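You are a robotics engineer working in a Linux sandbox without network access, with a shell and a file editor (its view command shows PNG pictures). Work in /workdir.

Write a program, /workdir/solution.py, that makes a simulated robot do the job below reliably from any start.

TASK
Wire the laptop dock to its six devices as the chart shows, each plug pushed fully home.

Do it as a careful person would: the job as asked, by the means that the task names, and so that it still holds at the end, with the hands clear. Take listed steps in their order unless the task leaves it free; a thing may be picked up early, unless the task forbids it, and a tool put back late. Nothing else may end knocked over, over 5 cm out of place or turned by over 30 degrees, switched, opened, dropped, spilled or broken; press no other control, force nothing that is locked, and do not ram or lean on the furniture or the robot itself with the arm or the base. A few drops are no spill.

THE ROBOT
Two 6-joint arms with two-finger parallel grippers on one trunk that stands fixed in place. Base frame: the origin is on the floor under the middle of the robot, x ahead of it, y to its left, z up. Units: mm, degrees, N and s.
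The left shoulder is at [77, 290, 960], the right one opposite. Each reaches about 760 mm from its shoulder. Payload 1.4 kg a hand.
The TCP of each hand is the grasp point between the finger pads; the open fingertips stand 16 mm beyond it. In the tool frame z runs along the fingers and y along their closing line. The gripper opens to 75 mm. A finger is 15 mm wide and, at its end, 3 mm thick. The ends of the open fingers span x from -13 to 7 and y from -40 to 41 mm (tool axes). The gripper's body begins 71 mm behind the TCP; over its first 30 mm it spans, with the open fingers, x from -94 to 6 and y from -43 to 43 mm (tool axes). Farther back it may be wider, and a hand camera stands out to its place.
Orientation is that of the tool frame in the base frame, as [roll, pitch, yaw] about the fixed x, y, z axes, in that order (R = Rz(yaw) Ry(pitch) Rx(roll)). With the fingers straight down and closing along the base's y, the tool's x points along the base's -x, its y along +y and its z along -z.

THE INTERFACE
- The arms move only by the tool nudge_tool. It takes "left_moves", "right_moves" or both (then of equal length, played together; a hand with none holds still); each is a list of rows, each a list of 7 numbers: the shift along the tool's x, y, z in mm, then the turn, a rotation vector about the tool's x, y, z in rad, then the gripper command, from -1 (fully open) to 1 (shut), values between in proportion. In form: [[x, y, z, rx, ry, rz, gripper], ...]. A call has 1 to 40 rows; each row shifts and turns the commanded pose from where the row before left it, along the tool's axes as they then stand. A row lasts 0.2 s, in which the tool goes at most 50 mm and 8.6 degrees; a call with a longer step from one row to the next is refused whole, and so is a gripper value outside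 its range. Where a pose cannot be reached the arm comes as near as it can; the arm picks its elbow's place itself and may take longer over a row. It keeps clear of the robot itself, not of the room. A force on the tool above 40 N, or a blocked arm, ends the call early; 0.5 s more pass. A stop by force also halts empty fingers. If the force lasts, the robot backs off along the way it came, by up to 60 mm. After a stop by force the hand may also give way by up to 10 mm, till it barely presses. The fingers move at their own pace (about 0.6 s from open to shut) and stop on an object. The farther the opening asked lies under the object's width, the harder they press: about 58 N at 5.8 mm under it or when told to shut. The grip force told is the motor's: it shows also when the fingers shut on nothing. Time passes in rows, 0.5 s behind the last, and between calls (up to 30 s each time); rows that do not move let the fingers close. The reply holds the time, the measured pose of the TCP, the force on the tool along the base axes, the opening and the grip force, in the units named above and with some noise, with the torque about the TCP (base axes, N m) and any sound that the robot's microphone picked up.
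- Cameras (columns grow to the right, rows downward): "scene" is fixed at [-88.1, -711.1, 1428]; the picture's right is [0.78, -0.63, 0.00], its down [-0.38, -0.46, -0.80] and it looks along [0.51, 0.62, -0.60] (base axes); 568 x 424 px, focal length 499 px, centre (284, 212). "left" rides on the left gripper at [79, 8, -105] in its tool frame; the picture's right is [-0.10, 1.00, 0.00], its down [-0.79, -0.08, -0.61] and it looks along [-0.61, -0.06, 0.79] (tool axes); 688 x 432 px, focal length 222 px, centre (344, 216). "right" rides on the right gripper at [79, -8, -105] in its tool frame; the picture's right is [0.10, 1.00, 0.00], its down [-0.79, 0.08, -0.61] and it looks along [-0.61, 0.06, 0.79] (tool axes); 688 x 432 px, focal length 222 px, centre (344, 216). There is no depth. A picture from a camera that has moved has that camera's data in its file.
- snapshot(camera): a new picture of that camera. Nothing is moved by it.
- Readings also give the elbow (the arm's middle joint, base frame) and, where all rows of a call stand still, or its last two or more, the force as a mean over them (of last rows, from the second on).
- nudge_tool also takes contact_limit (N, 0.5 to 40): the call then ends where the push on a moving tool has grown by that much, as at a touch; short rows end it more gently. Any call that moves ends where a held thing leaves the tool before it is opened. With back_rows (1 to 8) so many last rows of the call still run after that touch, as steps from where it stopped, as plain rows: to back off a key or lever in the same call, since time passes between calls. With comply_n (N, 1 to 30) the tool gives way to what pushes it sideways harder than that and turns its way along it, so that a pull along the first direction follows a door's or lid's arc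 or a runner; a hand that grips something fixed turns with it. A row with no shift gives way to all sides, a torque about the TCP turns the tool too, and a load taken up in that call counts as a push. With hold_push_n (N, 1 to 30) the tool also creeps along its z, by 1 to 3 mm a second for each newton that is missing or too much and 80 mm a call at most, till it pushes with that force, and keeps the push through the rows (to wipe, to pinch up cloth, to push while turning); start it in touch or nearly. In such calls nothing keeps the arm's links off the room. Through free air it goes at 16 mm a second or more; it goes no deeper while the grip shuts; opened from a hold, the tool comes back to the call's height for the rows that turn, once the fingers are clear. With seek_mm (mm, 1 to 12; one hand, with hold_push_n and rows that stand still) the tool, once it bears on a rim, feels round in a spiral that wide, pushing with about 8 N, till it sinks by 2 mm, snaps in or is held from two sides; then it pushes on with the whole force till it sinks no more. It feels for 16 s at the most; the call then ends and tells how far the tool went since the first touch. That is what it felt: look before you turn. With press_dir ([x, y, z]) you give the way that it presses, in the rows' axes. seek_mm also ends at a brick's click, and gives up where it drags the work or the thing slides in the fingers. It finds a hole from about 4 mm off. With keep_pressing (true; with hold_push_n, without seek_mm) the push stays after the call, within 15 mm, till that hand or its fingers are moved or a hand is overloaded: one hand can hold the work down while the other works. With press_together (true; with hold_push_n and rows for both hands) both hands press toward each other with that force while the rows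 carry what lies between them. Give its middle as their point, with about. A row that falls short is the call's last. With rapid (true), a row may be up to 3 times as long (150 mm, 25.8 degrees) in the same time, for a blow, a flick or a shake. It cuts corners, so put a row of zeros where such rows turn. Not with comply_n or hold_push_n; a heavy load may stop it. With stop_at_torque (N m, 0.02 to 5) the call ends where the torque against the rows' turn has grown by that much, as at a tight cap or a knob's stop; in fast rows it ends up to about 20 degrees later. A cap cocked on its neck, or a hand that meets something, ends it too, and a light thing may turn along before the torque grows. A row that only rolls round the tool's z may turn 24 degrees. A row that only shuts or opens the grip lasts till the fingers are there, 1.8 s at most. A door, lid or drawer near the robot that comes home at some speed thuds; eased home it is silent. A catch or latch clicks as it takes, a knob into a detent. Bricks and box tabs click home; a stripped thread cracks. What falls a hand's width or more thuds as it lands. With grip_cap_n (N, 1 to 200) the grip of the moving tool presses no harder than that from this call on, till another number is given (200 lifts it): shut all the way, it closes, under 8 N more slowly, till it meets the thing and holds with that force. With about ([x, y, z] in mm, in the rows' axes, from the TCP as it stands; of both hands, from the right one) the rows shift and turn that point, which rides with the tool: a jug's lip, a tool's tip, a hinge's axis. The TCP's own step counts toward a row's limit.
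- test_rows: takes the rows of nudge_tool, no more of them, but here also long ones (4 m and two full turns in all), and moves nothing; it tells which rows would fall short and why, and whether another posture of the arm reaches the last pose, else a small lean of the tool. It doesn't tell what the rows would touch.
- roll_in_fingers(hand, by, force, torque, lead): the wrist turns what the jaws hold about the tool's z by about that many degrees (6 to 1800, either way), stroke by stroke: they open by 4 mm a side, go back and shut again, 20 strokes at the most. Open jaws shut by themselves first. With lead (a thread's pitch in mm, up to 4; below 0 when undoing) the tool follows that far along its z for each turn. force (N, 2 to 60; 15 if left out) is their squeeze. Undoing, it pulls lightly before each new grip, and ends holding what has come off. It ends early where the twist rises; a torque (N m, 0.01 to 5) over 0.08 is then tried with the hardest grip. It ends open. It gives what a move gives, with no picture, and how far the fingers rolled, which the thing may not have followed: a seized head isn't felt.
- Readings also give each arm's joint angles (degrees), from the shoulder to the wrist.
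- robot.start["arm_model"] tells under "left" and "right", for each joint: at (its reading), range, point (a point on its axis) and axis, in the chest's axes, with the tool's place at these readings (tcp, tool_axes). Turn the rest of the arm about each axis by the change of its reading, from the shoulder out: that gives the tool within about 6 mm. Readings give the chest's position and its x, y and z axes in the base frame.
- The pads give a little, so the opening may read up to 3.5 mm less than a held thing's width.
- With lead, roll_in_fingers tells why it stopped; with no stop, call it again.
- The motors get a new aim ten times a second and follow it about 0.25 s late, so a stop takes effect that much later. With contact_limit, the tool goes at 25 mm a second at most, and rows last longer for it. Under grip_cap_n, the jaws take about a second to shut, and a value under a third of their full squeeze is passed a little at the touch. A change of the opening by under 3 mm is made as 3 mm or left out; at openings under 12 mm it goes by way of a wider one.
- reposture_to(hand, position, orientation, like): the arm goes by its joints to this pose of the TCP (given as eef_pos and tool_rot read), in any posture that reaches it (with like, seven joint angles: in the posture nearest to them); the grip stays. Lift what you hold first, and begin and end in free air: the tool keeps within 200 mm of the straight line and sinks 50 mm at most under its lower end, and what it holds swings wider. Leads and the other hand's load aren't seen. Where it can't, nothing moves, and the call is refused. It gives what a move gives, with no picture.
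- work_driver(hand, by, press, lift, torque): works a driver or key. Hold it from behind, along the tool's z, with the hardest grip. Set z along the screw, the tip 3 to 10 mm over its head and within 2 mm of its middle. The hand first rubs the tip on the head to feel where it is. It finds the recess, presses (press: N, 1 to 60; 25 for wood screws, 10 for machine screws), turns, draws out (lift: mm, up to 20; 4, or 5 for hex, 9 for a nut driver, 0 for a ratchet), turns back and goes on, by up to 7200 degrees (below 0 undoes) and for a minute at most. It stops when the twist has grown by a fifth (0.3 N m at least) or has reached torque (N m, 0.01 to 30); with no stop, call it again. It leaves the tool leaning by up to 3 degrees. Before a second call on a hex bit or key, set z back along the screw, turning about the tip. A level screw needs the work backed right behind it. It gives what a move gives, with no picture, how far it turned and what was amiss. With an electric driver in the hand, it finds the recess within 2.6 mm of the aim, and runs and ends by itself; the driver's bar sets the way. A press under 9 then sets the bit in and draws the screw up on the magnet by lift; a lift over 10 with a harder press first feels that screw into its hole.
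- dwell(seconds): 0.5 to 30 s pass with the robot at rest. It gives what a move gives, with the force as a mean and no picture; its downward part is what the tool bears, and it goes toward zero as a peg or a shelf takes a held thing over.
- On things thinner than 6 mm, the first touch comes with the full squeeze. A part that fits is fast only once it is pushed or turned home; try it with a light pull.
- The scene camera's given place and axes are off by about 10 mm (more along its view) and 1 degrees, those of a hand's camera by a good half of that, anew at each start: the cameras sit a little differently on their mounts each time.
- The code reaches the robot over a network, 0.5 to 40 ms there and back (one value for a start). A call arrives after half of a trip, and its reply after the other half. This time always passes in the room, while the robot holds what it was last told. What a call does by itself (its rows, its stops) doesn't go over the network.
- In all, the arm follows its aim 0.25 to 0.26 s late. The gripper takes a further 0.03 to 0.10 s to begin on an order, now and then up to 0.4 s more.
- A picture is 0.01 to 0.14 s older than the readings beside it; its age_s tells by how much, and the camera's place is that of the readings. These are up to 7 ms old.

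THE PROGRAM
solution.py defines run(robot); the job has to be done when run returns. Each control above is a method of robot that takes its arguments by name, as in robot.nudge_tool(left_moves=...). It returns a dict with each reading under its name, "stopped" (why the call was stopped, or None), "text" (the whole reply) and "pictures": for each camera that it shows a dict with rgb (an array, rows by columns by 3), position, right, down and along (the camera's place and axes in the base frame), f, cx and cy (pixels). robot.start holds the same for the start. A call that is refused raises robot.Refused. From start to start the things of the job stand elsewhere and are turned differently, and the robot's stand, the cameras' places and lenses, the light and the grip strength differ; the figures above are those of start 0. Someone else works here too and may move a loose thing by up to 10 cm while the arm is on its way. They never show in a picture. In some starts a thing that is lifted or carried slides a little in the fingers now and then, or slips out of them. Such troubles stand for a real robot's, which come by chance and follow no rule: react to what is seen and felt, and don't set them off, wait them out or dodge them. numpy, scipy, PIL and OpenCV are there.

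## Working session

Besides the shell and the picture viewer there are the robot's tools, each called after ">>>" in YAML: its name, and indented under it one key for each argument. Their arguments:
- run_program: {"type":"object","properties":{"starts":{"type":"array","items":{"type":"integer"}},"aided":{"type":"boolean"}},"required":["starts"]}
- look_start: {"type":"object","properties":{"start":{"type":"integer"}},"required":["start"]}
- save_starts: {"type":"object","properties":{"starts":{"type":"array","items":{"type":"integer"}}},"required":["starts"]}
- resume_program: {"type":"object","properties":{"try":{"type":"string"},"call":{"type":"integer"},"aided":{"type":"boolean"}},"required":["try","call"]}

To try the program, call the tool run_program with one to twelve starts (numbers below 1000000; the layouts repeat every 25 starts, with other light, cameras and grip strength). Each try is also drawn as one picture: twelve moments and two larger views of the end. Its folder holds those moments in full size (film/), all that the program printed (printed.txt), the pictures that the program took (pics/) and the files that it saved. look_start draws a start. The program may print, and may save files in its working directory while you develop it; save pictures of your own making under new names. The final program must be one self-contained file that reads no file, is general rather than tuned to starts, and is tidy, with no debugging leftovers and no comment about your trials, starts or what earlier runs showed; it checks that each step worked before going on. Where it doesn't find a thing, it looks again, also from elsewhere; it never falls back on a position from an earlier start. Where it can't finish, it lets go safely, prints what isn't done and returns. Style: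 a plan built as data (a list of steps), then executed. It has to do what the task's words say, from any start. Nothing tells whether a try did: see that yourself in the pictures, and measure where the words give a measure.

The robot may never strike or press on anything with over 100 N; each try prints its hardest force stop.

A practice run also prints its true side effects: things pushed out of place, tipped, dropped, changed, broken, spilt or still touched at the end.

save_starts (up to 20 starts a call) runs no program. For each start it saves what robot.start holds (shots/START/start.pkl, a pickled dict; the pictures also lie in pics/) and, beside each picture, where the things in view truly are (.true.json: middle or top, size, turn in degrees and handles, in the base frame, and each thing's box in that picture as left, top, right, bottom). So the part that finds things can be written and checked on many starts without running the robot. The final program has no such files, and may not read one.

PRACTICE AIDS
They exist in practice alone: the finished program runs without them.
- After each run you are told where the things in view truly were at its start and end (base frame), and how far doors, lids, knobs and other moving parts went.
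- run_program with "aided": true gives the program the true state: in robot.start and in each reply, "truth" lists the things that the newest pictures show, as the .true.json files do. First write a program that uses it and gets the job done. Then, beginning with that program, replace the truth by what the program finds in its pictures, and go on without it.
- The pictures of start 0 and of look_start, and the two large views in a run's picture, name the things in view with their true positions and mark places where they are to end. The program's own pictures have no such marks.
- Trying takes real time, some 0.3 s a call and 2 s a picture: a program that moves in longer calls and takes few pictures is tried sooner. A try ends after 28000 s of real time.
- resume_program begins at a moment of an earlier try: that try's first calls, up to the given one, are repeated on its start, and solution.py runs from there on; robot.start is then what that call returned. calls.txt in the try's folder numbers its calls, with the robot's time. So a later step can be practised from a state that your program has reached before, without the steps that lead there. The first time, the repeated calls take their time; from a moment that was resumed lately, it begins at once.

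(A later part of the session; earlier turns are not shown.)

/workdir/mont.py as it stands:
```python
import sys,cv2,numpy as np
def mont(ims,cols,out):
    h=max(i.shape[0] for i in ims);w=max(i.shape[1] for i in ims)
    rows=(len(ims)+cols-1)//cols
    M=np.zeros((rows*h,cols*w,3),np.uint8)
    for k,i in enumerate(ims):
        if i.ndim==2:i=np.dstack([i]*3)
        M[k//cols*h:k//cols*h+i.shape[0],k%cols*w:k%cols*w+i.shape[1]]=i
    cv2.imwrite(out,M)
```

```bash
cd /workdir; ls; wc -l src/*.py xdev.py dev.py; cat src/a_geometry.py
```

```text
ba.pkl
ba.py
ba2.pkl
ba2.py
base.py
board.py
build.py
core.py
dev.py
dl.py
dl2.py
e1.py
e10.py
e2.py
e3.py
e4.py
e5.py
e6.py
e7.py
e8.py
e9.py
f1.py
f2.py
f3.py
fg.pkl
fg.py
k1.py
k2.py
kin.py
mont.py
pics
pl1.py
pl2.py
q1.py
runs
s1.py
s2.py
s3.py
s4.py
s5.py
s6.py
s7.py
s8.py
shots
solution.py
src
start0
survey.pkl
t1.py
t2.py
t3.py
t4.py
t5.py
v
vis0.py
vis1.py
xdev.py
  244 src/a_geometry.py
  238 src/b_view.py
  280 src/c_arm.py
  350 src/d_job.py
   60 xdev.py
   60 dev.py
 1232 total
"""Wires the laptop dock to its six devices.

Lengths are in mm and angles in degrees. Poses are 4 x 4 matrices in the board's frame: the origin lies on the
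table under the middle of the dock's front, x points into the devices, y to the left and z up. A plug's frame has
its origin where the nose leaves the body, x along the nose and z up.
"""
from collections import namedtuple

import cv2
import numpy as np
from numpy.linalg import inv, norm
from scipy.spatial.transform import Rotation

# ---------------------------------------------------------------------------------------------- the things

Device = namedtuple("Device", "y width depth height colour")
DEVICES = {
    "power supply": Device(355.0, 68.0, 104.0, 54.0, (45, 45, 45)),
    "router": Device(272.0, 80.0, 83.0, 49.0, (225, 222, 208)),
    "backup drive": Device(184.8, 77.5, 110.0, 49.3, (52, 74, 140)),
    "dock": Device(0.0, 276.0, 114.5, 50.0, (82, 85, 88)),
    "card reader": Device(-185.0, 70.0, 70.0, 49.0, (175, 175, 172)),
    "screen": Device(-269.7, 83.0, 93.0, 49.0, (52, 54, 57)),
    "speaker": Device(-354.0, 70.0, 75.0, 56.0, (160, 45, 45)),
}
PLANK = np.array([(0, -402, 0), (130, 402, 16.4)])
SOLIDS = np.array([[(0, d.y - d.width / 2, 0), (d.depth, d.y + d.width / 2, d.height)] for d in DEVICES.values()]
                  + [PLANK, [(54, -103, 46), (98, 103, 59)], [(48, -352, 78), (70, -188, 190)]], float)
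SOCKET_Z, BEZEL_X, BEZEL_SIZE = 29.5, -0.3, (26.7, 18.7)
WOOD, TABLE, BEZEL = np.array([(75, 55, 30), (130, 130, 115), (108, 106, 98)], float)

# The wiring chart, with each lead's plug body (length, width, height), nose length, socket hole, and its tint:
# the logarithm of its colour over the table's.
Lead = namedtuple("Lead", "dock_y device body radius nose hole round tint")
LEADS = {
    "black": Lead(112.5, "power supply", (27.0, 11.0, 11.0), 1.0, 9.0, (6.4, 6.4), True, (-0.9, -0.9, -0.8)),
    "yellow": Lead(67.5, "router", (24.0, 13.6, 11.8), 1.0, 13.0, (13.1, 9.3), False, (0.4, 0.2, -0.9)),
    "blue": Lead(22.5, "backup drive", (24.0, 15.8, 8.8), 1.0, 10.0, (13.5, 5.9), False, (-0.75, -0.35, 0.4)),
    "white": Lead(-22.5, "card reader", (23.0, 11.8, 7.8), 1.0, 7.0, (10.0, 3.9), False, (0.55, 0.55, 0.6)),
    "red": Lead(-67.5, "screen", (26.0, 20.6, 10.6), 1.0, 10.0, (15.2, 5.8), False, (0.2, -0.85, -0.8)),
    "green": Lead(-112.5, "speaker", (23.5, 10.0, 10.0), 1.0, 14.0, (4.3, 4.3), True, (-0.77, 0.03, -0.5)),
}
TABLE_DEPTH, TABLE_HALF_WIDTH = 228, 590
DARK = (-0.33, -0.33, -0.33)
FINGERTIP = np.array([5.0, 0, 16])  # between the fingers' corners on the camera's side, in the tool's frame


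def socket_y(colour, end):
    return LEADS[colour].dock_y if end == "dock" else DEVICES[end].y


def socket_pose(colour, end):
    """The pose of a plug that is fully home."""
    return pose(at=(BEZEL_X, socket_y(colour, end), SOCKET_Z))


# ---------------------------------------------------------------------------------------------- geometry

def pose(turn=None, at=(0, 0, 0)):
    T = np.eye(4)
    T[:3, 3] = at
    if turn is not None:
        T[:3, :3] = turn
    return T


def placed(at, heading=0.0, pitch=0.0, roll=0.0):
    return pose(Rotation.from_euler("xyz", (roll, pitch, heading), degrees=True).as_matrix(), at)


def heading_of(T):
    return np.degrees(np.arctan2(T[1, 0], T[0, 0]))


def wrap(angle):
    return (angle + 180) % 360 - 180


def twist(v):
    """The pose for a shift v[:3] and a rotation vector v[3:]."""
    return pose(cv2.Rodrigues(np.radians(np.asarray(v[3:], float)))[0], v[:3])


def untwist(T):
    return np.r_[T[:3, 3], Rotation.from_matrix(T[:3, :3]).as_rotvec(degrees=True)]


def carry(T, points):
    return np.asarray(points, float) @ T[:3, :3].T + T[:3, 3]


def carry_many(T, twists, points):
    """The points as T @ twist(v) places them, for each v of the twists."""
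    turns = Rotation.from_rotvec(twists[:, 3:], degrees=True).as_matrix()
    return carry(T, points @ turns.transpose(0, 2, 1) + twists[:, None, :3])


def shifted(T, by):
    return pose(at=by) @ T


def hand(at, heading=0.0, tilt=0.0, lean=0.0):
    """The tool with its fingers down, their near corner at this point, and its camera looking along the heading."""
    return placed(at, heading, -tilt) @ placed((0, 0, 0), roll=lean) @ pose(np.diag([-1.0, 1, -1])) @ pose(at=-FINGERTIP)


def spread(*sigmas):
    return np.diag(np.square(np.array(sigmas, float)))


def section(width, height, radius=0.0):
    """The 16 corners (y, z) of a rounded rectangle."""
    a = (np.arange(4)[:, None] + (0, 0.34, 0.66, 1)).ravel() * np.pi / 2
    corners = np.repeat([(1, 1), (-1, 1), (-1, -1), (1, -1)], 4, axis=0) * (width / 2 - radius, height / 2 - radius)
    return corners + radius * np.c_[np.cos(a), np.sin(a)]


def prism(x0, x1, corners):
    return np.vstack([np.c_[np.full(len(corners), x), corners] for x in (x0, x1)])


def grid(*axes):
    return np.stack(np.meshgrid(*axes, indexing="ij"), -1).reshape(-1, len(axes)).astype(float)


# ---------------------------------------------------------------------------------------------- edge models

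class Edges(namedtuple("Edges", "points tangents tones weights")):
    """Points on edges. Seen along its tangent, an edge has more of its tone on the left than on the right."""

    @staticmethod
    def line(a, b, tone, step, weight=1.0):
        a, b = np.array(a, float), np.array(b, float)
        n = max(1, round(norm(b - a) / step))
        points = a + (b - a) * ((np.arange(n) + 0.5) / n)[:, None]
        return Edges(points, np.tile((b - a) / norm(b - a), (n, 1)), np.tile(tone, (n, 1)), np.full(n, weight))

    @staticmethod
    def join(parts):
        return Edges(*map(np.concatenate, zip(*parts)))

    def only(self, keep):
        return Edges(*(column[keep] for column in self))

    def carried(self, T):
        return self._replace(points=carry(T, self.points), tangents=self.tangents @ T[:3, :3].T)


def contrast(inner, outer):
    step = np.subtract(inner, outer)
    return step / norm(step)


def board_edges():
    """The edges of the plank, the devices and the sockets, and the normal of the face that each belongs to."""
    fronts = [Edges.line((0, PLANK[1, 1], 0), (0, PLANK[0, 1], 0), contrast(WOOD, TABLE), 6, 0.5)]
    tops = []
    for d in DEVICES.values():
        left, right, low, top = d.y + d.width / 2, d.y - d.width / 2, PLANK[1, 2], d.height
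        lit, shaded = np.array(d.colour, float), np.array(d.colour) * 0.56
        rim = contrast(lit, (100, 95, 80))
        fronts += [Edges.line((0, left - 2, low), (0, right + 2, low), contrast(shaded, WOOD), 6),
                   Edges.line((0, right + 2, top), (0, left - 2, top), contrast(shaded, lit), 6, 0.3)]
        tops += [Edges.line((d.depth - 3, left, top), (3, left, top), rim, 6, 0.4),
                 Edges.line((3, right, top), (d.depth - 3, right, top), rim, 6, 0.4),
                 Edges.line((d.depth, right + 2, top), (d.depth, left - 2, top), rim, 6, 0.3)]
    for colour, lead in LEADS.items():
        for end in ("dock", lead.device):
            centre, face = socket_pose(colour, end)[:3, 3], np.array(DEVICES[end].colour) * 0.56
            frames = [(lead.hole, lead.round, contrast((35, 35, 33), BEZEL), 2.5)]
            if norm(BEZEL - face) > 50:
                frames.append((BEZEL_SIZE, False, contrast(BEZEL, face), 3))
            for size, is_round, tone, step in frames:
                if is_round:
                    a = np.arange(20) * np.pi / 10
                    ring = np.c_[0 * a, np.cos(a), np.sin(a)] * size[0] / 2 + centre
                    sides = zip(ring[1::2], ring[::2])
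                else:
                    ring = np.array([(0, 1, 1), (0, 1, -1), (0, -1, -1), (0, -1, 1)]) * (0, *size) / 2 + centre
                    sides = [(a + (b - a) / norm(b - a), b - (b - a) / norm(b - a))
                             for a, b in zip(ring, np.roll(ring, -1, 0))]
                fronts += [Edges.line(a, b, tone, step) for a, b in sides]
    fronts, tops = Edges.join(fronts), Edges.join(tops)
    return Edges.join([fronts, tops]), np.repeat([(-1, 0, 0), (0, 0, 1)], [len(fronts[0]), len(tops[0])], axis=0)


def board_patches():
    """Points scattered over the board's faces and the table before it, with their colours."""
    rng = np.random.default_rng(0)
    faces = [(PLANK[0], (0, *PLANK[1, 1:]), 400, WOOD), ((-22, -420, 0), (-3, 420, 0), 300, TABLE)]
    for d in DEVICES.values():
        left, right = d.y + d.width / 2, d.y - d.width / 2
        faces += [((0, right, PLANK[1, 2]), (0, left, d.height), 1.2 * d.width, np.array(d.colour) * 0.56),
                  ((0, right, d.height), (50, left, d.height), 0.6 * d.width, d.colour)]
    points = np.vstack([rng.uniform(low, high, (int(n), 3)) for low, high, n, _ in faces])
    colours = np.vstack([np.tile(colour, (int(n), 1)) for _, _, n, colour in faces]).astype(float)
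    sockets = [socket_y(colour, end) for colour, lead in LEADS.items() for end in ("dock", lead.device)]
    colours[(points[:, 0] == 0) & (abs(points[:, 1:2] - sockets).min(1) < BEZEL_SIZE[0] / 2)
            & (abs(points[:, 2] - SOCKET_Z) < BEZEL_SIZE[1] / 2)] = BEZEL
    return points, colours


def finger_edges(opening):
    """The outline that the fingers show to their own camera, in the tool's frame."""
    corners = np.array([(5.2, 20.8, -42.9), (5.2, 7.46, -11.05), (5.1, 2.65, 16.36), (4.6, 0, 16.0),
                        (-8.0, -0.04, 15.26), (-37.5, 1.24, -19.0)]) + (0, opening / 2, 0)
    lines = []
    for chain in (corners, corners[::-1] * (1, -1, 1)):
        for a, b in zip(chain, chain[1:]):
            lines.append(Edges.line(a + 0.1 * (b - a), b + 0.1 * (a - b), DARK, 2))
    return Edges.join(lines)


def behind_solids(points, eye):
    rays = (eye - points) / norm(eye - points, axis=1)[:, None] + 1e-9
    a = (SOLIDS[:, 0] + 0.7 - points[:, None]) / rays[:, None]
    b = (SOLIDS[:, 1] - 0.7 - points[:, None]) / rays[:, None]
    enter, leave = np.minimum(a, b).max(2), np.maximum(a, b).min(2)
    return ((leave > enter) & (leave > 1)).any(1)


def hand_points(opening):
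    """Points on the outside of the fingers, the gripper's body and the camera, in the tool's frame."""
    z = np.arange(16, -57, -4.0)
    thick = opening / 2 + np.interp(-z, (-16, 11, 43, 56), (2.6, 7.5, 21, 27))
    far = -8 - 0.87 * (16 - z)
    fingers = np.vstack([np.c_[np.full(len(z), 5.0), thick, z], np.c_[(5 + far) / 2, (thick + opening / 2 + 3) / 2, z],
                         np.c_[far, np.full(len(z), opening / 2 + 3), z]])
    body = grid(np.linspace(-94, 20, 9), (-48, -24, 0, 24, 48), (-66, -100, -135))
    camera = carry(placed((79, 0, -105), pitch=-37.5), grid((-20, 0, 20), (-28, -10, 10, 28), (-28, -12, 4)))
    return np.vstack([fingers, fingers * (1, -1, 1), body, camera])


def clearance(tool, opening):
    """How near the hand comes to the board or to the wall beside the table."""
    points = carry(tool, hand_points(opening))[:, None]
    gaps = norm(np.maximum(np.maximum(SOLIDS[:, 0] - points, points - SOLIDS[:, 1]), 0), axis=2)
    return min(gaps.min(), TABLE_HALF_WIDTH + 15 - points[..., 1].max())


BOARD_EDGES, BOARD_FACES = board_edges()
PATCH_POINTS, PATCH_COLOURS = board_patches()
```

```bash
cd /workdir; cat src/b_view.py
```

```text
# ---------------------------------------------------------------------------------------------- pictures

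Fit = namedtuple("Fit", "twist cov share count")


def search(score, cov, tries=200, rounds=8, seed=0):
    """The twist with the best score under a prior of this covariance (cross-entropy method)."""
    rng = np.random.default_rng(seed)
    mean, root, info = np.zeros(6), np.linalg.cholesky(cov), inv(cov)
    for _ in range(rounds):
        twists = mean + rng.standard_normal((tries, 6)) @ root.T
        twists[0] = mean
        scores = score(twists)
        best = twists[np.argsort(0.002 * ((twists @ info) * twists).sum(1) - scores)[:tries // 8]]
        root = np.linalg.cholesky(0.9 * (best - mean).T @ (best - mean) / len(best) + 0.15 * root @ root.T)
        mean = best.mean(0)
    return mean, scores.max()


def hues(colours):
    root = np.sqrt(colours)
    return np.stack([root.mean(-1), 1.5 * (root[..., 0] - root[..., 1]), 1.5 * (root[..., 2] - root[..., 1])], -1)


class View:
    """A picture of a hand's camera. mount is the camera in the tool's frame, camera the same in the board's."""

    def __init__(self, picture, mount, opening):
        self.image = cv2.GaussianBlur(np.asarray(picture["rgb"], np.float32), (0, 0), 0.6)
        self.image *= 120 / np.percentile(self.image[::4, ::4, 1], 70)
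        self.f, self.centre = picture["f"], np.array([picture["cx"], picture["cy"]]) - 0.5
        self.mount, self.opening, self.camera, self.located = mount, opening, None, False
        self.hidden = np.ones(self.image.shape[:2], np.uint8)
        self.hidden[3:-3, 3:-3] = 0
        self.hide(inv(mount), grid((26, -94), (-52, 52), (-56, -100)))
        finger = np.array([(6, -0.7, 17.5), (-9, -0.7, 17), (6, 4, 17.5), (-9, 4, 17), (-72, 0, -55), (-72, 20, -55),
                           (14, -0.7, -55), (14, 30, -55), (6, 35, -66)]) + (0, opening / 2, 0)
        for side in (1, -1):
            self.hide(inv(mount), finger * (1, side, 1))

    def pixels(self, points):
        return points[..., :2] / np.maximum(points[..., 2:], 1) * self.f + self.centre

    def hide(self, T, corners):
        hull = cv2.convexHull(np.rint(self.pixels(carry(T, corners))).astype(np.int32))
        cv2.fillConvexPoly(self.hidden, hull, 1)

    def free(self, pixels):
        x, y = np.moveaxis(np.clip(pixels + 0.5, 0, np.array(self.hidden.shape[::-1]) - 1).astype(int), -1, 0)
        return self.hidden[y, x] == 0

    def sample(self, pixels, image=None):
        flat = pixels.reshape(-1, pixels.shape[-2], 2).astype(np.float32)
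        values = cv2.remap(self.image if image is None else image, flat[..., 0], flat[..., 1], cv2.INTER_LINEAR,
                           borderMode=cv2.BORDER_REPLICATE)
        return values.reshape(*pixels.shape[:-1], -1)

    def project(self, T, edges):
        """The edges' pixels, their directions there and the normals that point away from their tone."""
        at = self.pixels(carry(T, edges.points))
        along = self.pixels(carry(T, edges.points + 0.2 * edges.tangents)) - at
        along /= norm(along, axis=1)[:, None] + 1e-9
        return at, along, along[:, ::-1] * (-1, 1)

    def measure(self, T, edges, reach):
        """For each edge point: its normal, where along it the picture has that edge, and how clearly."""
        at, along, normal = self.project(T, edges)
        steps = np.arange(-reach - 1, reach + 1.01, 0.5)
        across = at[:, None] + normal[:, None] * steps[:, None]
        profile = sum(self.sample(across + k * along[:, None]) for k in (-1, 0, 1)) / 3
        slope, steps = ((profile[:, :-2] - profile[:, 2:]) * edges.tones[:, None]).sum(2), steps[1:-1]
        inner = slope[:, 1:-1]
        peaks = (inner >= slope[:, 2:]) & (inner > slope[:, :-2]) & (inner > 0)
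        scores = peaks * np.sqrt(abs(inner)) * np.exp(-(steps[1:-1] / reach) ** 2)
        rows, best = np.arange(len(at)), scores.argmax(1) + 1
        a, b, c = (slope[rows, best + k] for k in (-1, 0, 1))
        found = scores.max(1) > 0
        offset = found * (steps[best] + 0.25 * (a - c) / np.minimum(a - 2 * b + c, -1e-6))
        return normal, (normal * at).sum(1) + offset, found * np.clip((b - 2) / 8, 0, 1)

    def fit(self, T, edges, cov, start=np.zeros(6), reaches=(3, 2, 1.5)):
        """The twist that lays edges, given in the frame T (in the camera's), on those of the picture."""
        v, info = np.array(start, float), inv(cov)
        for reach in reaches:
            normal, target, clear = self.measure(T @ twist(v), edges, reach)
            for _ in range(4):
                trials = v + 0.01 * np.eye(7, 6, -1)
                misses = (self.pixels(carry_many(T, trials, edges.points)) * normal).sum(2) - target
                miss, slopes = misses[0], (misses[1:] - misses[0]) / 0.01
                weighted = slopes * (2 * clear * edges.weights / (1 + (miss / (0.3 * reach)) ** 2) ** 2)
                cov = inv(weighted @ slopes.T + info)
                v -= cov @ (weighted @ miss + info @ v)
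        hits = edges.weights * (clear > 0.2) * (abs(miss) < 0.8)
        return Fit(v, cov, hits.sum() / edges.weights.sum(), hits.sum())

    def search_outline(self, T, edges, cov, **effort):
        """A coarse twist for an outline of one tone."""
        normal = self.project(T, edges)[2]
        image = cv2.GaussianBlur(self.image @ np.float32(edges.tones[0]), (0, 0), 1.0)

        def score(twists):
            at = self.pixels(carry_many(T, twists, edges.points))
            return np.tanh((self.sample(at - 2 * normal, image) - self.sample(at + 2 * normal, image)) / 25).mean((1, 2))
        return search(score, cov, **effort)

    def search_board(self, to_camera, cov, blur, **effort):
        """A coarse twist of the board about the camera, from the colours of its faces."""
        points = carry(to_camera, PATCH_POINTS)
        seen = ((points[:, 2] > 30) & (abs(self.pixels(points) - self.centre) < 1.15 * self.centre).all(1)
                & ~behind_solids(PATCH_POINTS, inv(to_camera)[:3, 3]))
        if seen.sum() < 150:
            return np.zeros(6), 0.0
        keep = np.flatnonzero(seen)[::1 + seen.sum() // 600]
        points, wanted = points[keep], hues(PATCH_COLOURS[keep])
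        image = hues(cv2.GaussianBlur(self.image, (0, 0), blur)).astype(np.float32)

        def score(twists):
            at = self.pixels(carry_many(pose(), twists, points))
            free = self.free(at)[..., None]
            count = free.sum(1, keepdims=True) + 1e-6
            a, b = ((c - (c * free).sum(1, keepdims=True) / count) * free for c in (self.sample(at, image), wanted))
            likeness = (a * b).sum((1, 2)) / np.sqrt((a * a).sum((1, 2)) * (b * b).sum((1, 2)) + 1e-6)
            return likeness * np.minimum(1, count.ravel() / (0.4 * len(points)))
        return search(score, cov, **effort)

    def fit_board(self, to_camera, cov, start=np.zeros(6), reaches=(3, 2, 1.5)):
        """The exact twist of the board about the camera."""
        now = twist(start) @ to_camera
        eye, points = inv(now)[:3, 3], carry(now, BOARD_EDGES.points)
        facing = ((eye - BOARD_EDGES.points) * BOARD_FACES).sum(1) / norm(points, axis=1)
        seen = ((points[:, 2] > 30) & (facing > 0.12) & self.free(self.pixels(points))
                & ~behind_solids(BOARD_EDGES.points, eye))
        if seen.sum() < 60:
            return Fit(start, cov, 0.0, 0.0)
        size = np.clip(self.f / norm(points, axis=1) * np.sqrt(abs(facing)), 0, 1)
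        edges = BOARD_EDGES._replace(weights=BOARD_EDGES.weights * size).only(seen).carried(to_camera)
        return self.fit(pose(), edges, cov, start, reaches)

    def plug_outline(self, T, colour):
        """The visible outline of a plug's body at the pose T (in the camera's frame), in the plug's frame."""
        lead = LEADS[colour]
        length = lead.body[0]
        corners = prism(-length, 0, section(*lead.body[1:], lead.radius))
        ring = corners[cv2.convexHull(self.pixels(carry(T, corners)).astype(np.float32), returnPoints=False)[::-1, 0]]
        edges = Edges.join([Edges.line(a, b, contrast(lead.tint, 0), 1.2, min(1.0, norm(b - a) / 1.2))
                            for a, b in zip(ring, np.roll(ring, -1, 0))])
        at = self.pixels(carry(T, edges.points))
        boot = cv2.convexHull(self.pixels(carry(T, prism(-length - 25, -length, section(7, 7, 3.5)))).astype(np.float32))
        off_boot = np.array([cv2.pointPolygonTest(boot, (float(x), float(y)), True) < -1.5 for x, y in at])
        return edges.only(off_boot & self.free(at))


class TableMap:
    """The table before the board as seen from above, a pixel a millimetre: where each lead's colour shows."""

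    XS, YS = -np.arange(TABLE_DEPTH), np.arange(-TABLE_HALF_WIDTH, TABLE_HALF_WIDTH)

    def __init__(self, views):
        points, shape = grid(self.XS, self.YS, [6]), (len(self.XS), len(self.YS))
        total, weights = 0, 1e-9
        for view in views:
            seen = carry(inv(view.camera), points).reshape(*shape, 3)
            pixels = view.pixels(seen)
            free = (view.free(pixels) & (seen[..., 2] > 20)).astype(np.uint8)
            weight = np.minimum(cv2.distanceTransform(free, cv2.DIST_L2, 3) / 15, 1) * (250 / norm(seen, axis=2)) ** 12
            total = total + self.tints(np.log(view.sample(pixels) + 8), free) * weight[..., None]
            weights = weights + weight
        tints = total / weights[..., None]
        self.shows = {colour: self.likeness(tints, np.array(lead.tint)) for colour, lead in LEADS.items()}
        self.shows["black"][:4] = self.shows["yellow"][:4] = 0
        coloured = cv2.dilate(np.max([self.shows[c] for c in LEADS if c != "black"], axis=0), np.ones((5, 5)))
        self.shows["black"] *= 1 - coloured * np.clip(2 + 2 * tints.mean(-1), 0, 1)

    def tints(self, image, free):
        """A logarithmic picture less the bare table with its soft shadows and the board's shadow."""
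        along = abs(self.YS) < PLANK[1, 1]
        clear = along & free[:26].all(0)
        if clear.sum() > 100:
            image[:25, along] -= np.median(image[:25, clear] - image[25, clear], axis=1, keepdims=True)
        small, free = (cv2.resize(a, None, fx=0.5, fy=0.5, interpolation=cv2.INTER_AREA) for a in (image, np.float32(free)))
        table = np.median(small[free > 0], axis=0)
        for (wide, deep), leeway in (((30, 14), 0.5), ((14, 6), 0.3), ((9, 3), 0.2), ((6, 2), 0.15)):
            odd = cv2.dilate(norm(small - table, axis=2), np.ones((3, 3)))
            bare = (free / (1 + (odd / leeway) ** 4))[..., None]
            sums = cv2.GaussianBlur(np.dstack([small * bare, bare]), (0, 0), wide, sigmaY=deep)
            table = (sums[..., :3] + 0.02 * table) / (sums[..., 3:] + 0.02)
        return image - cv2.resize(table, image.shape[1::-1])

    @staticmethod
    def likeness(tints, tint):
        light = tints.mean(-1)
        chroma, wanted = tints - light[..., None], tint - tint.mean()
        strength = norm(chroma, axis=-1) + 1e-6
        if norm(wanted) < 0.2:
            amount, match = light / tint.mean(), 2.5 - strength / 0.16
        else:
            amount = chroma @ wanted / (wanted @ wanted)
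            match = (amount * norm(wanted) / strength - 0.65) / 0.2
        return (np.clip((amount - 0.2) / 0.45, 0, 1) * np.clip(match, 0, 1)).astype(np.float32)

    def at(self, image, points):
        rows, columns = (np.float32(a).reshape(-1, points.shape[-2]) for a in (-points[..., 0], points[..., 1] - self.YS[0]))
        return cv2.remap(image, columns, rows, cv2.INTER_LINEAR).reshape(points.shape[:-1])

    def plugs(self, colour):
        """The likeliest poses of this colour's plugs on the table, with their scores, the best first."""
        lead, shows = LEADS[colour], self.shows[colour]
        length, width, height = lead.body
        across = np.linspace(-1, 1, 5)
        zones = [(grid(np.linspace(1 - length, -1, 9), across * (width / 2 - 1), [0]), 1.0),
                 (grid(np.linspace(-length, 0, 9), (-width / 2 - 3.5, width / 2 + 3.5), [0]), -0.6),
                 (grid(-length - np.linspace(4, 12, 4), (-7.5, 7.5), [0]), -0.25),
                 (grid(np.linspace(2.5, 5, 2), across * (width / 2 - 1), [0]), -0.3)]
        # The cable crosses each line behind the plug somewhere, and no line before it.
        lines = np.r_[-length - np.array([3, 9, 16, 24]), lead.nose + np.array([4, 10, 17, 25])]
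        probes = np.vstack([grid(lines, np.linspace(-7.5, 7.5, 7), [0])] + [zone for zone, _ in zones]) + (length / 2, 0, 0)
        weights = np.concatenate([np.full(len(zone), weight / len(zone)) for zone, weight in zones])

        def best(middle, trials):
            twists = np.c_[trials[:, :2] + middle[:2], np.zeros((len(trials), 3)), trials[:, 2] + middle[5]]
            values = self.at(shows, carry_many(pose(), twists, probes))
            scores = values[:, 56:] @ weights + values[:, :56].reshape(-1, 8, 7).max(2) @ np.repeat([0.1, -0.14], 4)
            return twists[scores.argmax()], scores.max()

        mass, found = cv2.GaussianBlur(shows, (0, 0), width / 2.5), []
        for _ in range(14):
            row, column = np.unravel_index(mass.argmax(), mass.shape)
            cv2.circle(mass, (int(column), int(row)), 18, 0, -1)
            middle, _ = best(np.r_[-row, self.YS[column], 0, 0, 0, 0], grid(*[range(-8, 9, 2)] * 2, range(0, 360, 12)))
            middle, score = best(middle, grid(*[np.arange(-2, 2.1, 0.7)] * 2, range(-10, 11, 2)))
            found.append((score, shifted(twist(middle), (0, 0, height / 2)) @ pose(at=(length / 2, 0, 0))))
        distinct = []
        for score, plug in sorted(found, key=lambda pair: -pair[0]):
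            if all(norm(carry(inv(other) @ plug, (-length / 2, 0, 0)) + (length / 2, 0, 0)) > 16 for _, other in distinct):
                distinct.append((score, plug))
        return distinct
```

```bash
cd /workdir; cat src/c_arm.py
```

```text
# ---------------------------------------------------------------------------------------------- the arms

JOINTS = [0, 1, 3, 4, 5, 6]
FRICTION = np.array([0.25, 0.8, 0.6, 0.4, 0.45, 0.3])  # how far each joint trails its aim
SHAKE = FRICTION * (1, 1, -1, 1, 1, 1)
STIFFNESS = np.array([80, 80, 80, 10, 10, 10.0])  # N m a radian
FULL_OPENING, SAFE_HEIGHT = 75.0, 110.0
SHOULDER, UPPER_ARM, FOREARM, ELBOW_KINK, WRIST_LINK = (20.0, 40.9), 264.0, 252.2, 13.8, 73.9
WRIST = np.array([-44.0, 0, -166.4, 1])  # in the tool's frame
# The spread of an arm's errors: joint zeros, place of the base, seat of the camera, sag of three joints.
ERROR_SPREAD = spread(1, 1, 1.5, 3.5, 2.5, 2.5, 15, 15, 15, 1, 1, 1, 0.4, 0.4, 0.4, 0.6, 0.4, 0.4)
BOARD_GUESS, BOARD_SPREAD = (540, -40, 740), (60, 80, 5)  # x, y and heading of a board within the arms' reach


class Stuck(Exception):
    """A step didn't work."""


class Arm:
    """An arm and its camera. It learns how far it lies off its readings from each picture that shows the board."""

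    def __init__(self, robot, side):
        self.robot, self.side, self.sign = robot, side, 1 if side == "left" else -1
        model = robot.start["arm_model"][side]
        chest = pose(np.array(robot.start["chest axes"]).T, robot.start["chest position"])
        self.rest, self.limits = np.array(model["at"])[JOINTS], np.array(model["range"])[JOINTS]
        self.pivots = carry(chest, model["point"])[JOINTS]
        self.axes = np.array(model["axis"])[JOINTS] @ chest[:3, :3].T
        self.axes /= norm(self.axes, axis=1)[:, None]
        self.rest_tool = chest @ pose(Rotation.from_matrix(np.array(model["tool_axes"]).T).as_matrix(), model["tcp"])
        self.to_board, self.errors, self.doubt = inv(pose(at=BOARD_GUESS)), np.zeros(18), ERROR_SPREAD.copy()
        self.local, self.local_q = pose(), self.rest
        self.heard = ""
        self.read(robot.start)
        self.aim, self.grip, self.bias = self.q.copy(), -1.0, np.zeros(6)
        picture = robot.start["pictures"][side]
        axes = Rotation.from_matrix(np.array([picture[k] for k in ("right", "down", "along")]).T).as_matrix()
        self.mount = inv(self.forward(self.q)[0]) @ pose(axes, picture["position"])

    # -- kinematics

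    def forward(self, q):
        """The tool in the robot's base frame and its Jacobian, per degree."""
        T, pivots, axes = pose(), np.empty((6, 3)), np.empty((6, 3))
        for i, angle in enumerate(np.radians(q - self.rest)):
            pivots[i], axes[i] = carry(T, self.pivots[i]), T[:3, :3] @ self.axes[i]
            turn = cv2.Rodrigues(self.axes[i] * angle)[0]
            T = T @ pose(turn, self.pivots[i] - turn @ self.pivots[i])
        T = T @ self.rest_tool
        return T, np.vstack([np.radians(np.cross(axes, T[:3, 3] - pivots).T), axes.T])

    def model(self, q, errors):
        """The tool in the board's frame for these readings, and its Jacobian in that frame."""
        T, J = self.forward(q)
        lever = (J[2] - np.radians(120) * np.cross(J[3:].T, T[:3, 2])[:, 2]) / np.radians(400)
        T, J = self.forward(q + errors[:6] + lever * np.r_[0, errors[15:], 0, 0])
        turn = self.to_board[:3, :3]
        return self.to_board @ shifted(T, errors[6:9]) @ twist(errors[9:15]), np.vstack([turn @ J[:3], turn @ J[3:]])

    def placing(self, q):
        T, J = self.model(q, self.errors)
        return (T @ self.local if abs(q - self.local_q).max() < 12 else T), J

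    @staticmethod
    def invert(place, goal, q):
        for _ in range(25):
            T, J = place(q)
            miss = np.r_[goal[:3, 3] - T[:3, 3], untwist(goal @ inv(T))[3:]]
            if abs(miss).max() < 0.01:
                return q
            step = np.linalg.solve(J.T @ J + 1e-4 * np.eye(6), J.T @ miss)
            q = q + step * min(1, 25 / abs(step).max())
        return None

    def solve(self, goal, near):
        """The readings at which the tool is at the goal; None if it is out of reach."""
        q = self.invert(self.placing, goal, near)
        if q is None or q[2] < 14 or (q < self.limits[:, 0] + 3).any() or (q > self.limits[:, 1] - 3).any():
            return None
        return q

    def posture(self, goals):
        """The rough readings for one goal or many, with the elbow up; beyond its reach the arm is straight."""
        T = inv(self.to_board) @ goals
        wrist = (T @ WRIST)[..., :3] - self.pivots[0] - self.errors[6:9]
        bearing = np.arctan2(wrist[..., 1], wrist[..., 0])
        cos, sin = np.cos(bearing)[..., None], np.sin(bearing)[..., None]
        outward, across = cos * T[..., 0, :3] + sin * T[..., 1, :3], cos * T[..., 1, :3] - sin * T[..., 0, :3]
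        pitch = np.arctan2(outward[..., 2], T[..., 2, 2]) % (2 * np.pi)
        out = norm(wrist[..., :2], axis=-1) - SHOULDER[0] - WRIST_LINK * np.sin(pitch)
        up = wrist[..., 2] - SHOULDER[1] - WRIST_LINK * np.cos(pitch)
        elbow = np.arccos(np.clip((out ** 2 + up ** 2 - UPPER_ARM ** 2 - FOREARM ** 2) / (2 * UPPER_ARM * FOREARM), -1, 1))
        shoulder = np.arctan2(out, up) - np.arctan2(FOREARM * np.sin(elbow), UPPER_ARM + FOREARM * np.cos(elbow))
        angles = [-self.sign * bearing, shoulder, elbow, pitch - shoulder - elbow, self.sign * np.arcsin(across[..., 2]),
                  self.sign * np.arctan2(-across[..., 0], across[..., 1])]
        return np.degrees(np.stack(angles, -1)) + (0, 0, ELBOW_KINK, -ELBOW_KINK, 90, 0) - self.errors[:6]

    def reaches(self, goals, elbow=25):
        """Whether the tool gets to each goal with the elbow bent this much, and clear of the trunk and the other arm."""
        q, T = self.posture(goals), inv(self.to_board) @ goals
        camera, wrist = T @ self.mount[:, 3], T @ WRIST
        return (((q > self.limits[:, 0] + 5) & (q < self.limits[:, 1] - 5)).all(-1) & (q[..., 2] > elbow)
                & (camera[..., 0] > 170) & (self.sign * wrist[..., 1] > -200))

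    @property
    def tool(self):
        return self.placing(self.q)[0]

    def read(self, reply):
        rough = np.array(reply[self.side + "_joint angles"])[JOINTS]
        turn = Rotation.from_euler("xyz", reply[self.side + "_tool_rot"], degrees=True).as_matrix()
        T, J = self.forward(rough)
        miss = np.r_[reply[self.side + "_eef_pos"] - T[:3, 3], untwist(pose(turn) @ inv(T))[3:]]
        weighted = J.T / np.array([0.1, 0.1, 0.1, 0.05, 0.05, 0.05]) ** 2
        self.q = rough + np.linalg.solve(weighted @ J + np.eye(6) / 0.06 ** 2, weighted @ miss)
        self.opening = reply[self.side + "_gripper_width"]
        self.force = self.to_board[:3, :3] @ reply[self.side + "_ft_force"]
        self.heard += " ".join(line for line in reply["text"].splitlines() if line.startswith("heard"))
        self.reply = reply

    # -- motion

    def set_opening(self, opening):
        self.grip = float(np.clip(1 - 2 * opening / FULL_OPENING, -1, 1))

    def play(self, aims, rapid=False):
        """Runs through joint aims, one a row. Returns why it stopped early, or None."""
        steps, self.heard = [], ""
        for before, aim in zip([self.aim] + aims, aims):
            step = untwist(inv(self.forward(before)[0]) @ self.forward(aim)[0])
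            parts = int(max(norm(step[:3]) / 47, norm(step[3:]) / 8.2) / (3 if rapid else 1)) + 1
            steps += list(np.linspace(before, aim, parts + 1)[1:])
        for first in range(0, len(steps), 40):
            rows, last = [], self.forward(self.aim)[0]
            for aim in steps[first:first + 40]:
                T = self.forward(aim)[0]
                step = untwist(inv(last) @ T)
                rows.append([*map(float, step[:3]), *map(float, np.radians(step[3:])), self.grip])
                last = T
            self.read(self.robot.nudge_tool(**{self.side + "_moves": rows}, rapid=rapid))
            self.aim, stopped = aim, self.reply["stopped"]
            if stopped:
                self.read(self.robot.dwell(seconds=0.8))
                self.aim = self.q.copy()
                return stopped
        return None

    def route(self, goals, speed):
        """Joint readings along straight lines through the goals; None if a point is out of reach."""
        route, q, here = [], self.q, self.tool
        for goal in goals:
            headings = np.array([heading_of(T @ hand((0, 0, 0))) for T in (here, goal)])
            start, end = (placed((0, 0, 0), -h) @ pose(T[:3, :3]) for h, T in zip(headings, (here, goal)))
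            shift, swing, nod = goal[:3, 3] - here[:3, 3], headings[1] - headings[0], untwist(inv(start) @ end)
            count = int(max(norm(shift) / speed, np.hypot(swing, norm(nod)) / 7)) + 1
            for part in np.arange(1, count + 1) / count:
                q = self.solve(placed(here[:3, 3] + part * shift, headings[0] + part * swing) @ start @ twist(part * nod), q)
                if q is None:
                    return None
                route.append(q)
            here = goal
        return route

    def move(self, *goals, speed=30, shake=False, settle=False):
        """Moves through the goals. A slight shake, on the way or dying away at the end, frees the joints of friction."""
        route = self.route(goals, speed)
        if route is None:
            raise Stuck("it is out of the %s arm's reach" % self.side)
        ahead = FRICTION * np.clip(np.diff([self.q] + route, axis=0) / 0.3, -1, 1)
        offsets = [0.3 * a + SHAKE * (-1) ** i for i, a in enumerate(ahead)] if shake else list(0.7 * ahead)
        if settle:
            offsets[-1:] = [SHAKE * size * (-1) ** i for i, size in enumerate(np.linspace(1.9, 0.7, 7))]
        if shake or settle:
            offsets.append(0)
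        route += route[-1:] * (len(offsets) - len(route))
        stopped = self.play([q + self.bias + offset for q, offset in zip(route, offsets)])
        if stopped:
            raise Stuck(stopped)
        if settle:
            miss = np.clip(route[-1] - self.q, -1.5, 1.5)
            self.bias += miss - 0.6 * np.clip(miss, -0.5, 0.5)

    def hover(self, goal, speed=15, within=2.5):
        """Comes to rest this near the goal, in free air."""
        for _ in range(4):
            self.move(goal, speed=speed, settle=True)
            if norm(self.tool[:3, 3] - goal[:3, 3]) < within:
                break

    def travel(self, goal, opening=None):
        """Goes to the goal at a safe height, joint by joint where no straight way leads there."""
        if self.tool[2, 3] < 60:
            self.move(shifted(self.tool, (0, 0, 70 - self.tool[2, 3])), speed=20)
        if opening is not None:
            self.set_opening(opening)
        over = [shifted(T, (min(0, -90 - T[0, 3]) if T[2, 3] < 90 else 0, 0, max(0, SAFE_HEIGHT - T[2, 3])))
                for T in (self.tool, goal)]
        if self.route([*over, goal], 42):
            return self.move(*over, goal, speed=42)
        above = shifted(goal, (0, 0, max(0, 70 - goal[2, 3])))
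        q = self.solve(above, self.posture(above))
        if q is None or self.play([(q + self.q) / 2 + (0, -8, 0, 0, 0, 0), q + self.bias]):
            raise Stuck("the %s arm finds no way there" % self.side)
        self.move(goal)

    def bend(self, q, force, at):
        """How far the aims must lie beyond these readings to exert a force at a point (both in the board's frame)."""
        T, J = self.placing(q)
        moment = np.cross(at - T[:3, 3], force)
        return np.degrees((np.degrees(J[:3]).T @ force + J[3:].T @ moment) / 1000 / STIFFNESS)

    def open_to(self, opening):
        self.set_opening(opening)
        self.play([self.aim])

    # -- sight

    def snapshot(self):
        view = View(self.robot.snapshot(camera=self.side)["pictures"][self.side], self.mount, self.opening)
        view.camera = self.tool @ self.mount
        return view

    def calibrate(self, view):
        """Finds how the camera sits on the hand from the outline of the open fingers."""
        to_camera, edges = inv(self.mount), finger_edges(view.opening)
        cov = spread(6, 4, 6, 0.4, 0.4, 0.4)
        start, _ = view.search_outline(to_camera, edges, cov, tries=600, rounds=12)
        fit = view.fit(to_camera, edges, cov, start, (4, 3, 2, 1.5))
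        if fit.share < 0.6:
            return False
        self.mount = inv(to_camera @ twist(fit.twist))
        return True

    def locate(self, view, least=0.62):
        """Finds the camera's pose from the board in its picture, and learns the arm's errors from that."""
        camera = self.model(self.q, self.errors)[0] @ self.mount
        slopes = np.array([untwist(inv(self.model(self.q, self.errors + 0.01 * unit)[0] @ self.mount) @ camera)
                           for unit in np.eye(18)]).T / 0.01
        cov = slopes @ self.doubt @ slopes.T + spread(0.8, 0.8, 0.8, 0.25, 0.25, 0.25)
        to_camera, lost = inv(camera), np.trace(cov[:3, :3]) > 30 ** 2
        fit = view.fit_board(to_camera, cov, untwist(inv(view.camera) @ camera), (4, 3, 2, 1.5))
        for seed in range(6 if lost else 2):
            if fit.share > 0.8 or not (lost or fit.count):
                break
            start, _ = view.search_board(to_camera, 2 * cov + spread(2, 2, 2, 0.6, 0.6, 0.6), 3 if lost else 1.5,
                                         tries=600 if lost else 200, rounds=22 if lost else 10, seed=seed)
            fit = max(fit, view.fit_board(to_camera, cov, start, (6, 4, 3, 2, 1.5)), key=lambda f: f.count * f.share)
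        view.fit_of_board = fit
        if fit.share < least or fit.count < 25:
            return False
        view.camera, view.located = camera @ inv(twist(fit.twist)), True
        gain = self.doubt @ slopes.T @ inv(cov)
        self.errors = self.errors + gain @ fit.twist
        self.doubt = self.doubt - gain @ (cov - fit.cov) @ gain.T + 2e-4 * ERROR_SPREAD
        self.local = inv(self.model(self.q, self.errors)[0]) @ view.camera @ inv(self.mount)
        self.local_q = self.q
        return True

    def look(self):
        view = self.snapshot()
        self.locate(view)
        return view

    def forget(self):
        self.errors, self.doubt, self.local = np.zeros(18), ERROR_SPREAD.copy(), pose()

    def find_board(self, view):
        """Finds the board anywhere before the robot and makes it the arm's frame."""
        self.forget()
        self.doubt[[6, 7, 0], [6, 7, 0]] += np.square(BOARD_SPREAD)
        if not self.locate(view, least=0.8):
            return False
        seen, read = view.camera @ inv(self.mount), self.forward(self.q)[0]
        self.to_board = placed((0, 0, -BOARD_GUESS[2]), wrap(heading_of(seen) - heading_of(read)))
        self.to_board[:2, 3] = (seen[:3, 3] - carry(self.to_board, read[:3, 3]))[:2]
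        self.forget()
        self.doubt[[6, 7, 0], [6, 7, 0]] *= 3
        return self.locate(view, least=0.8)
```

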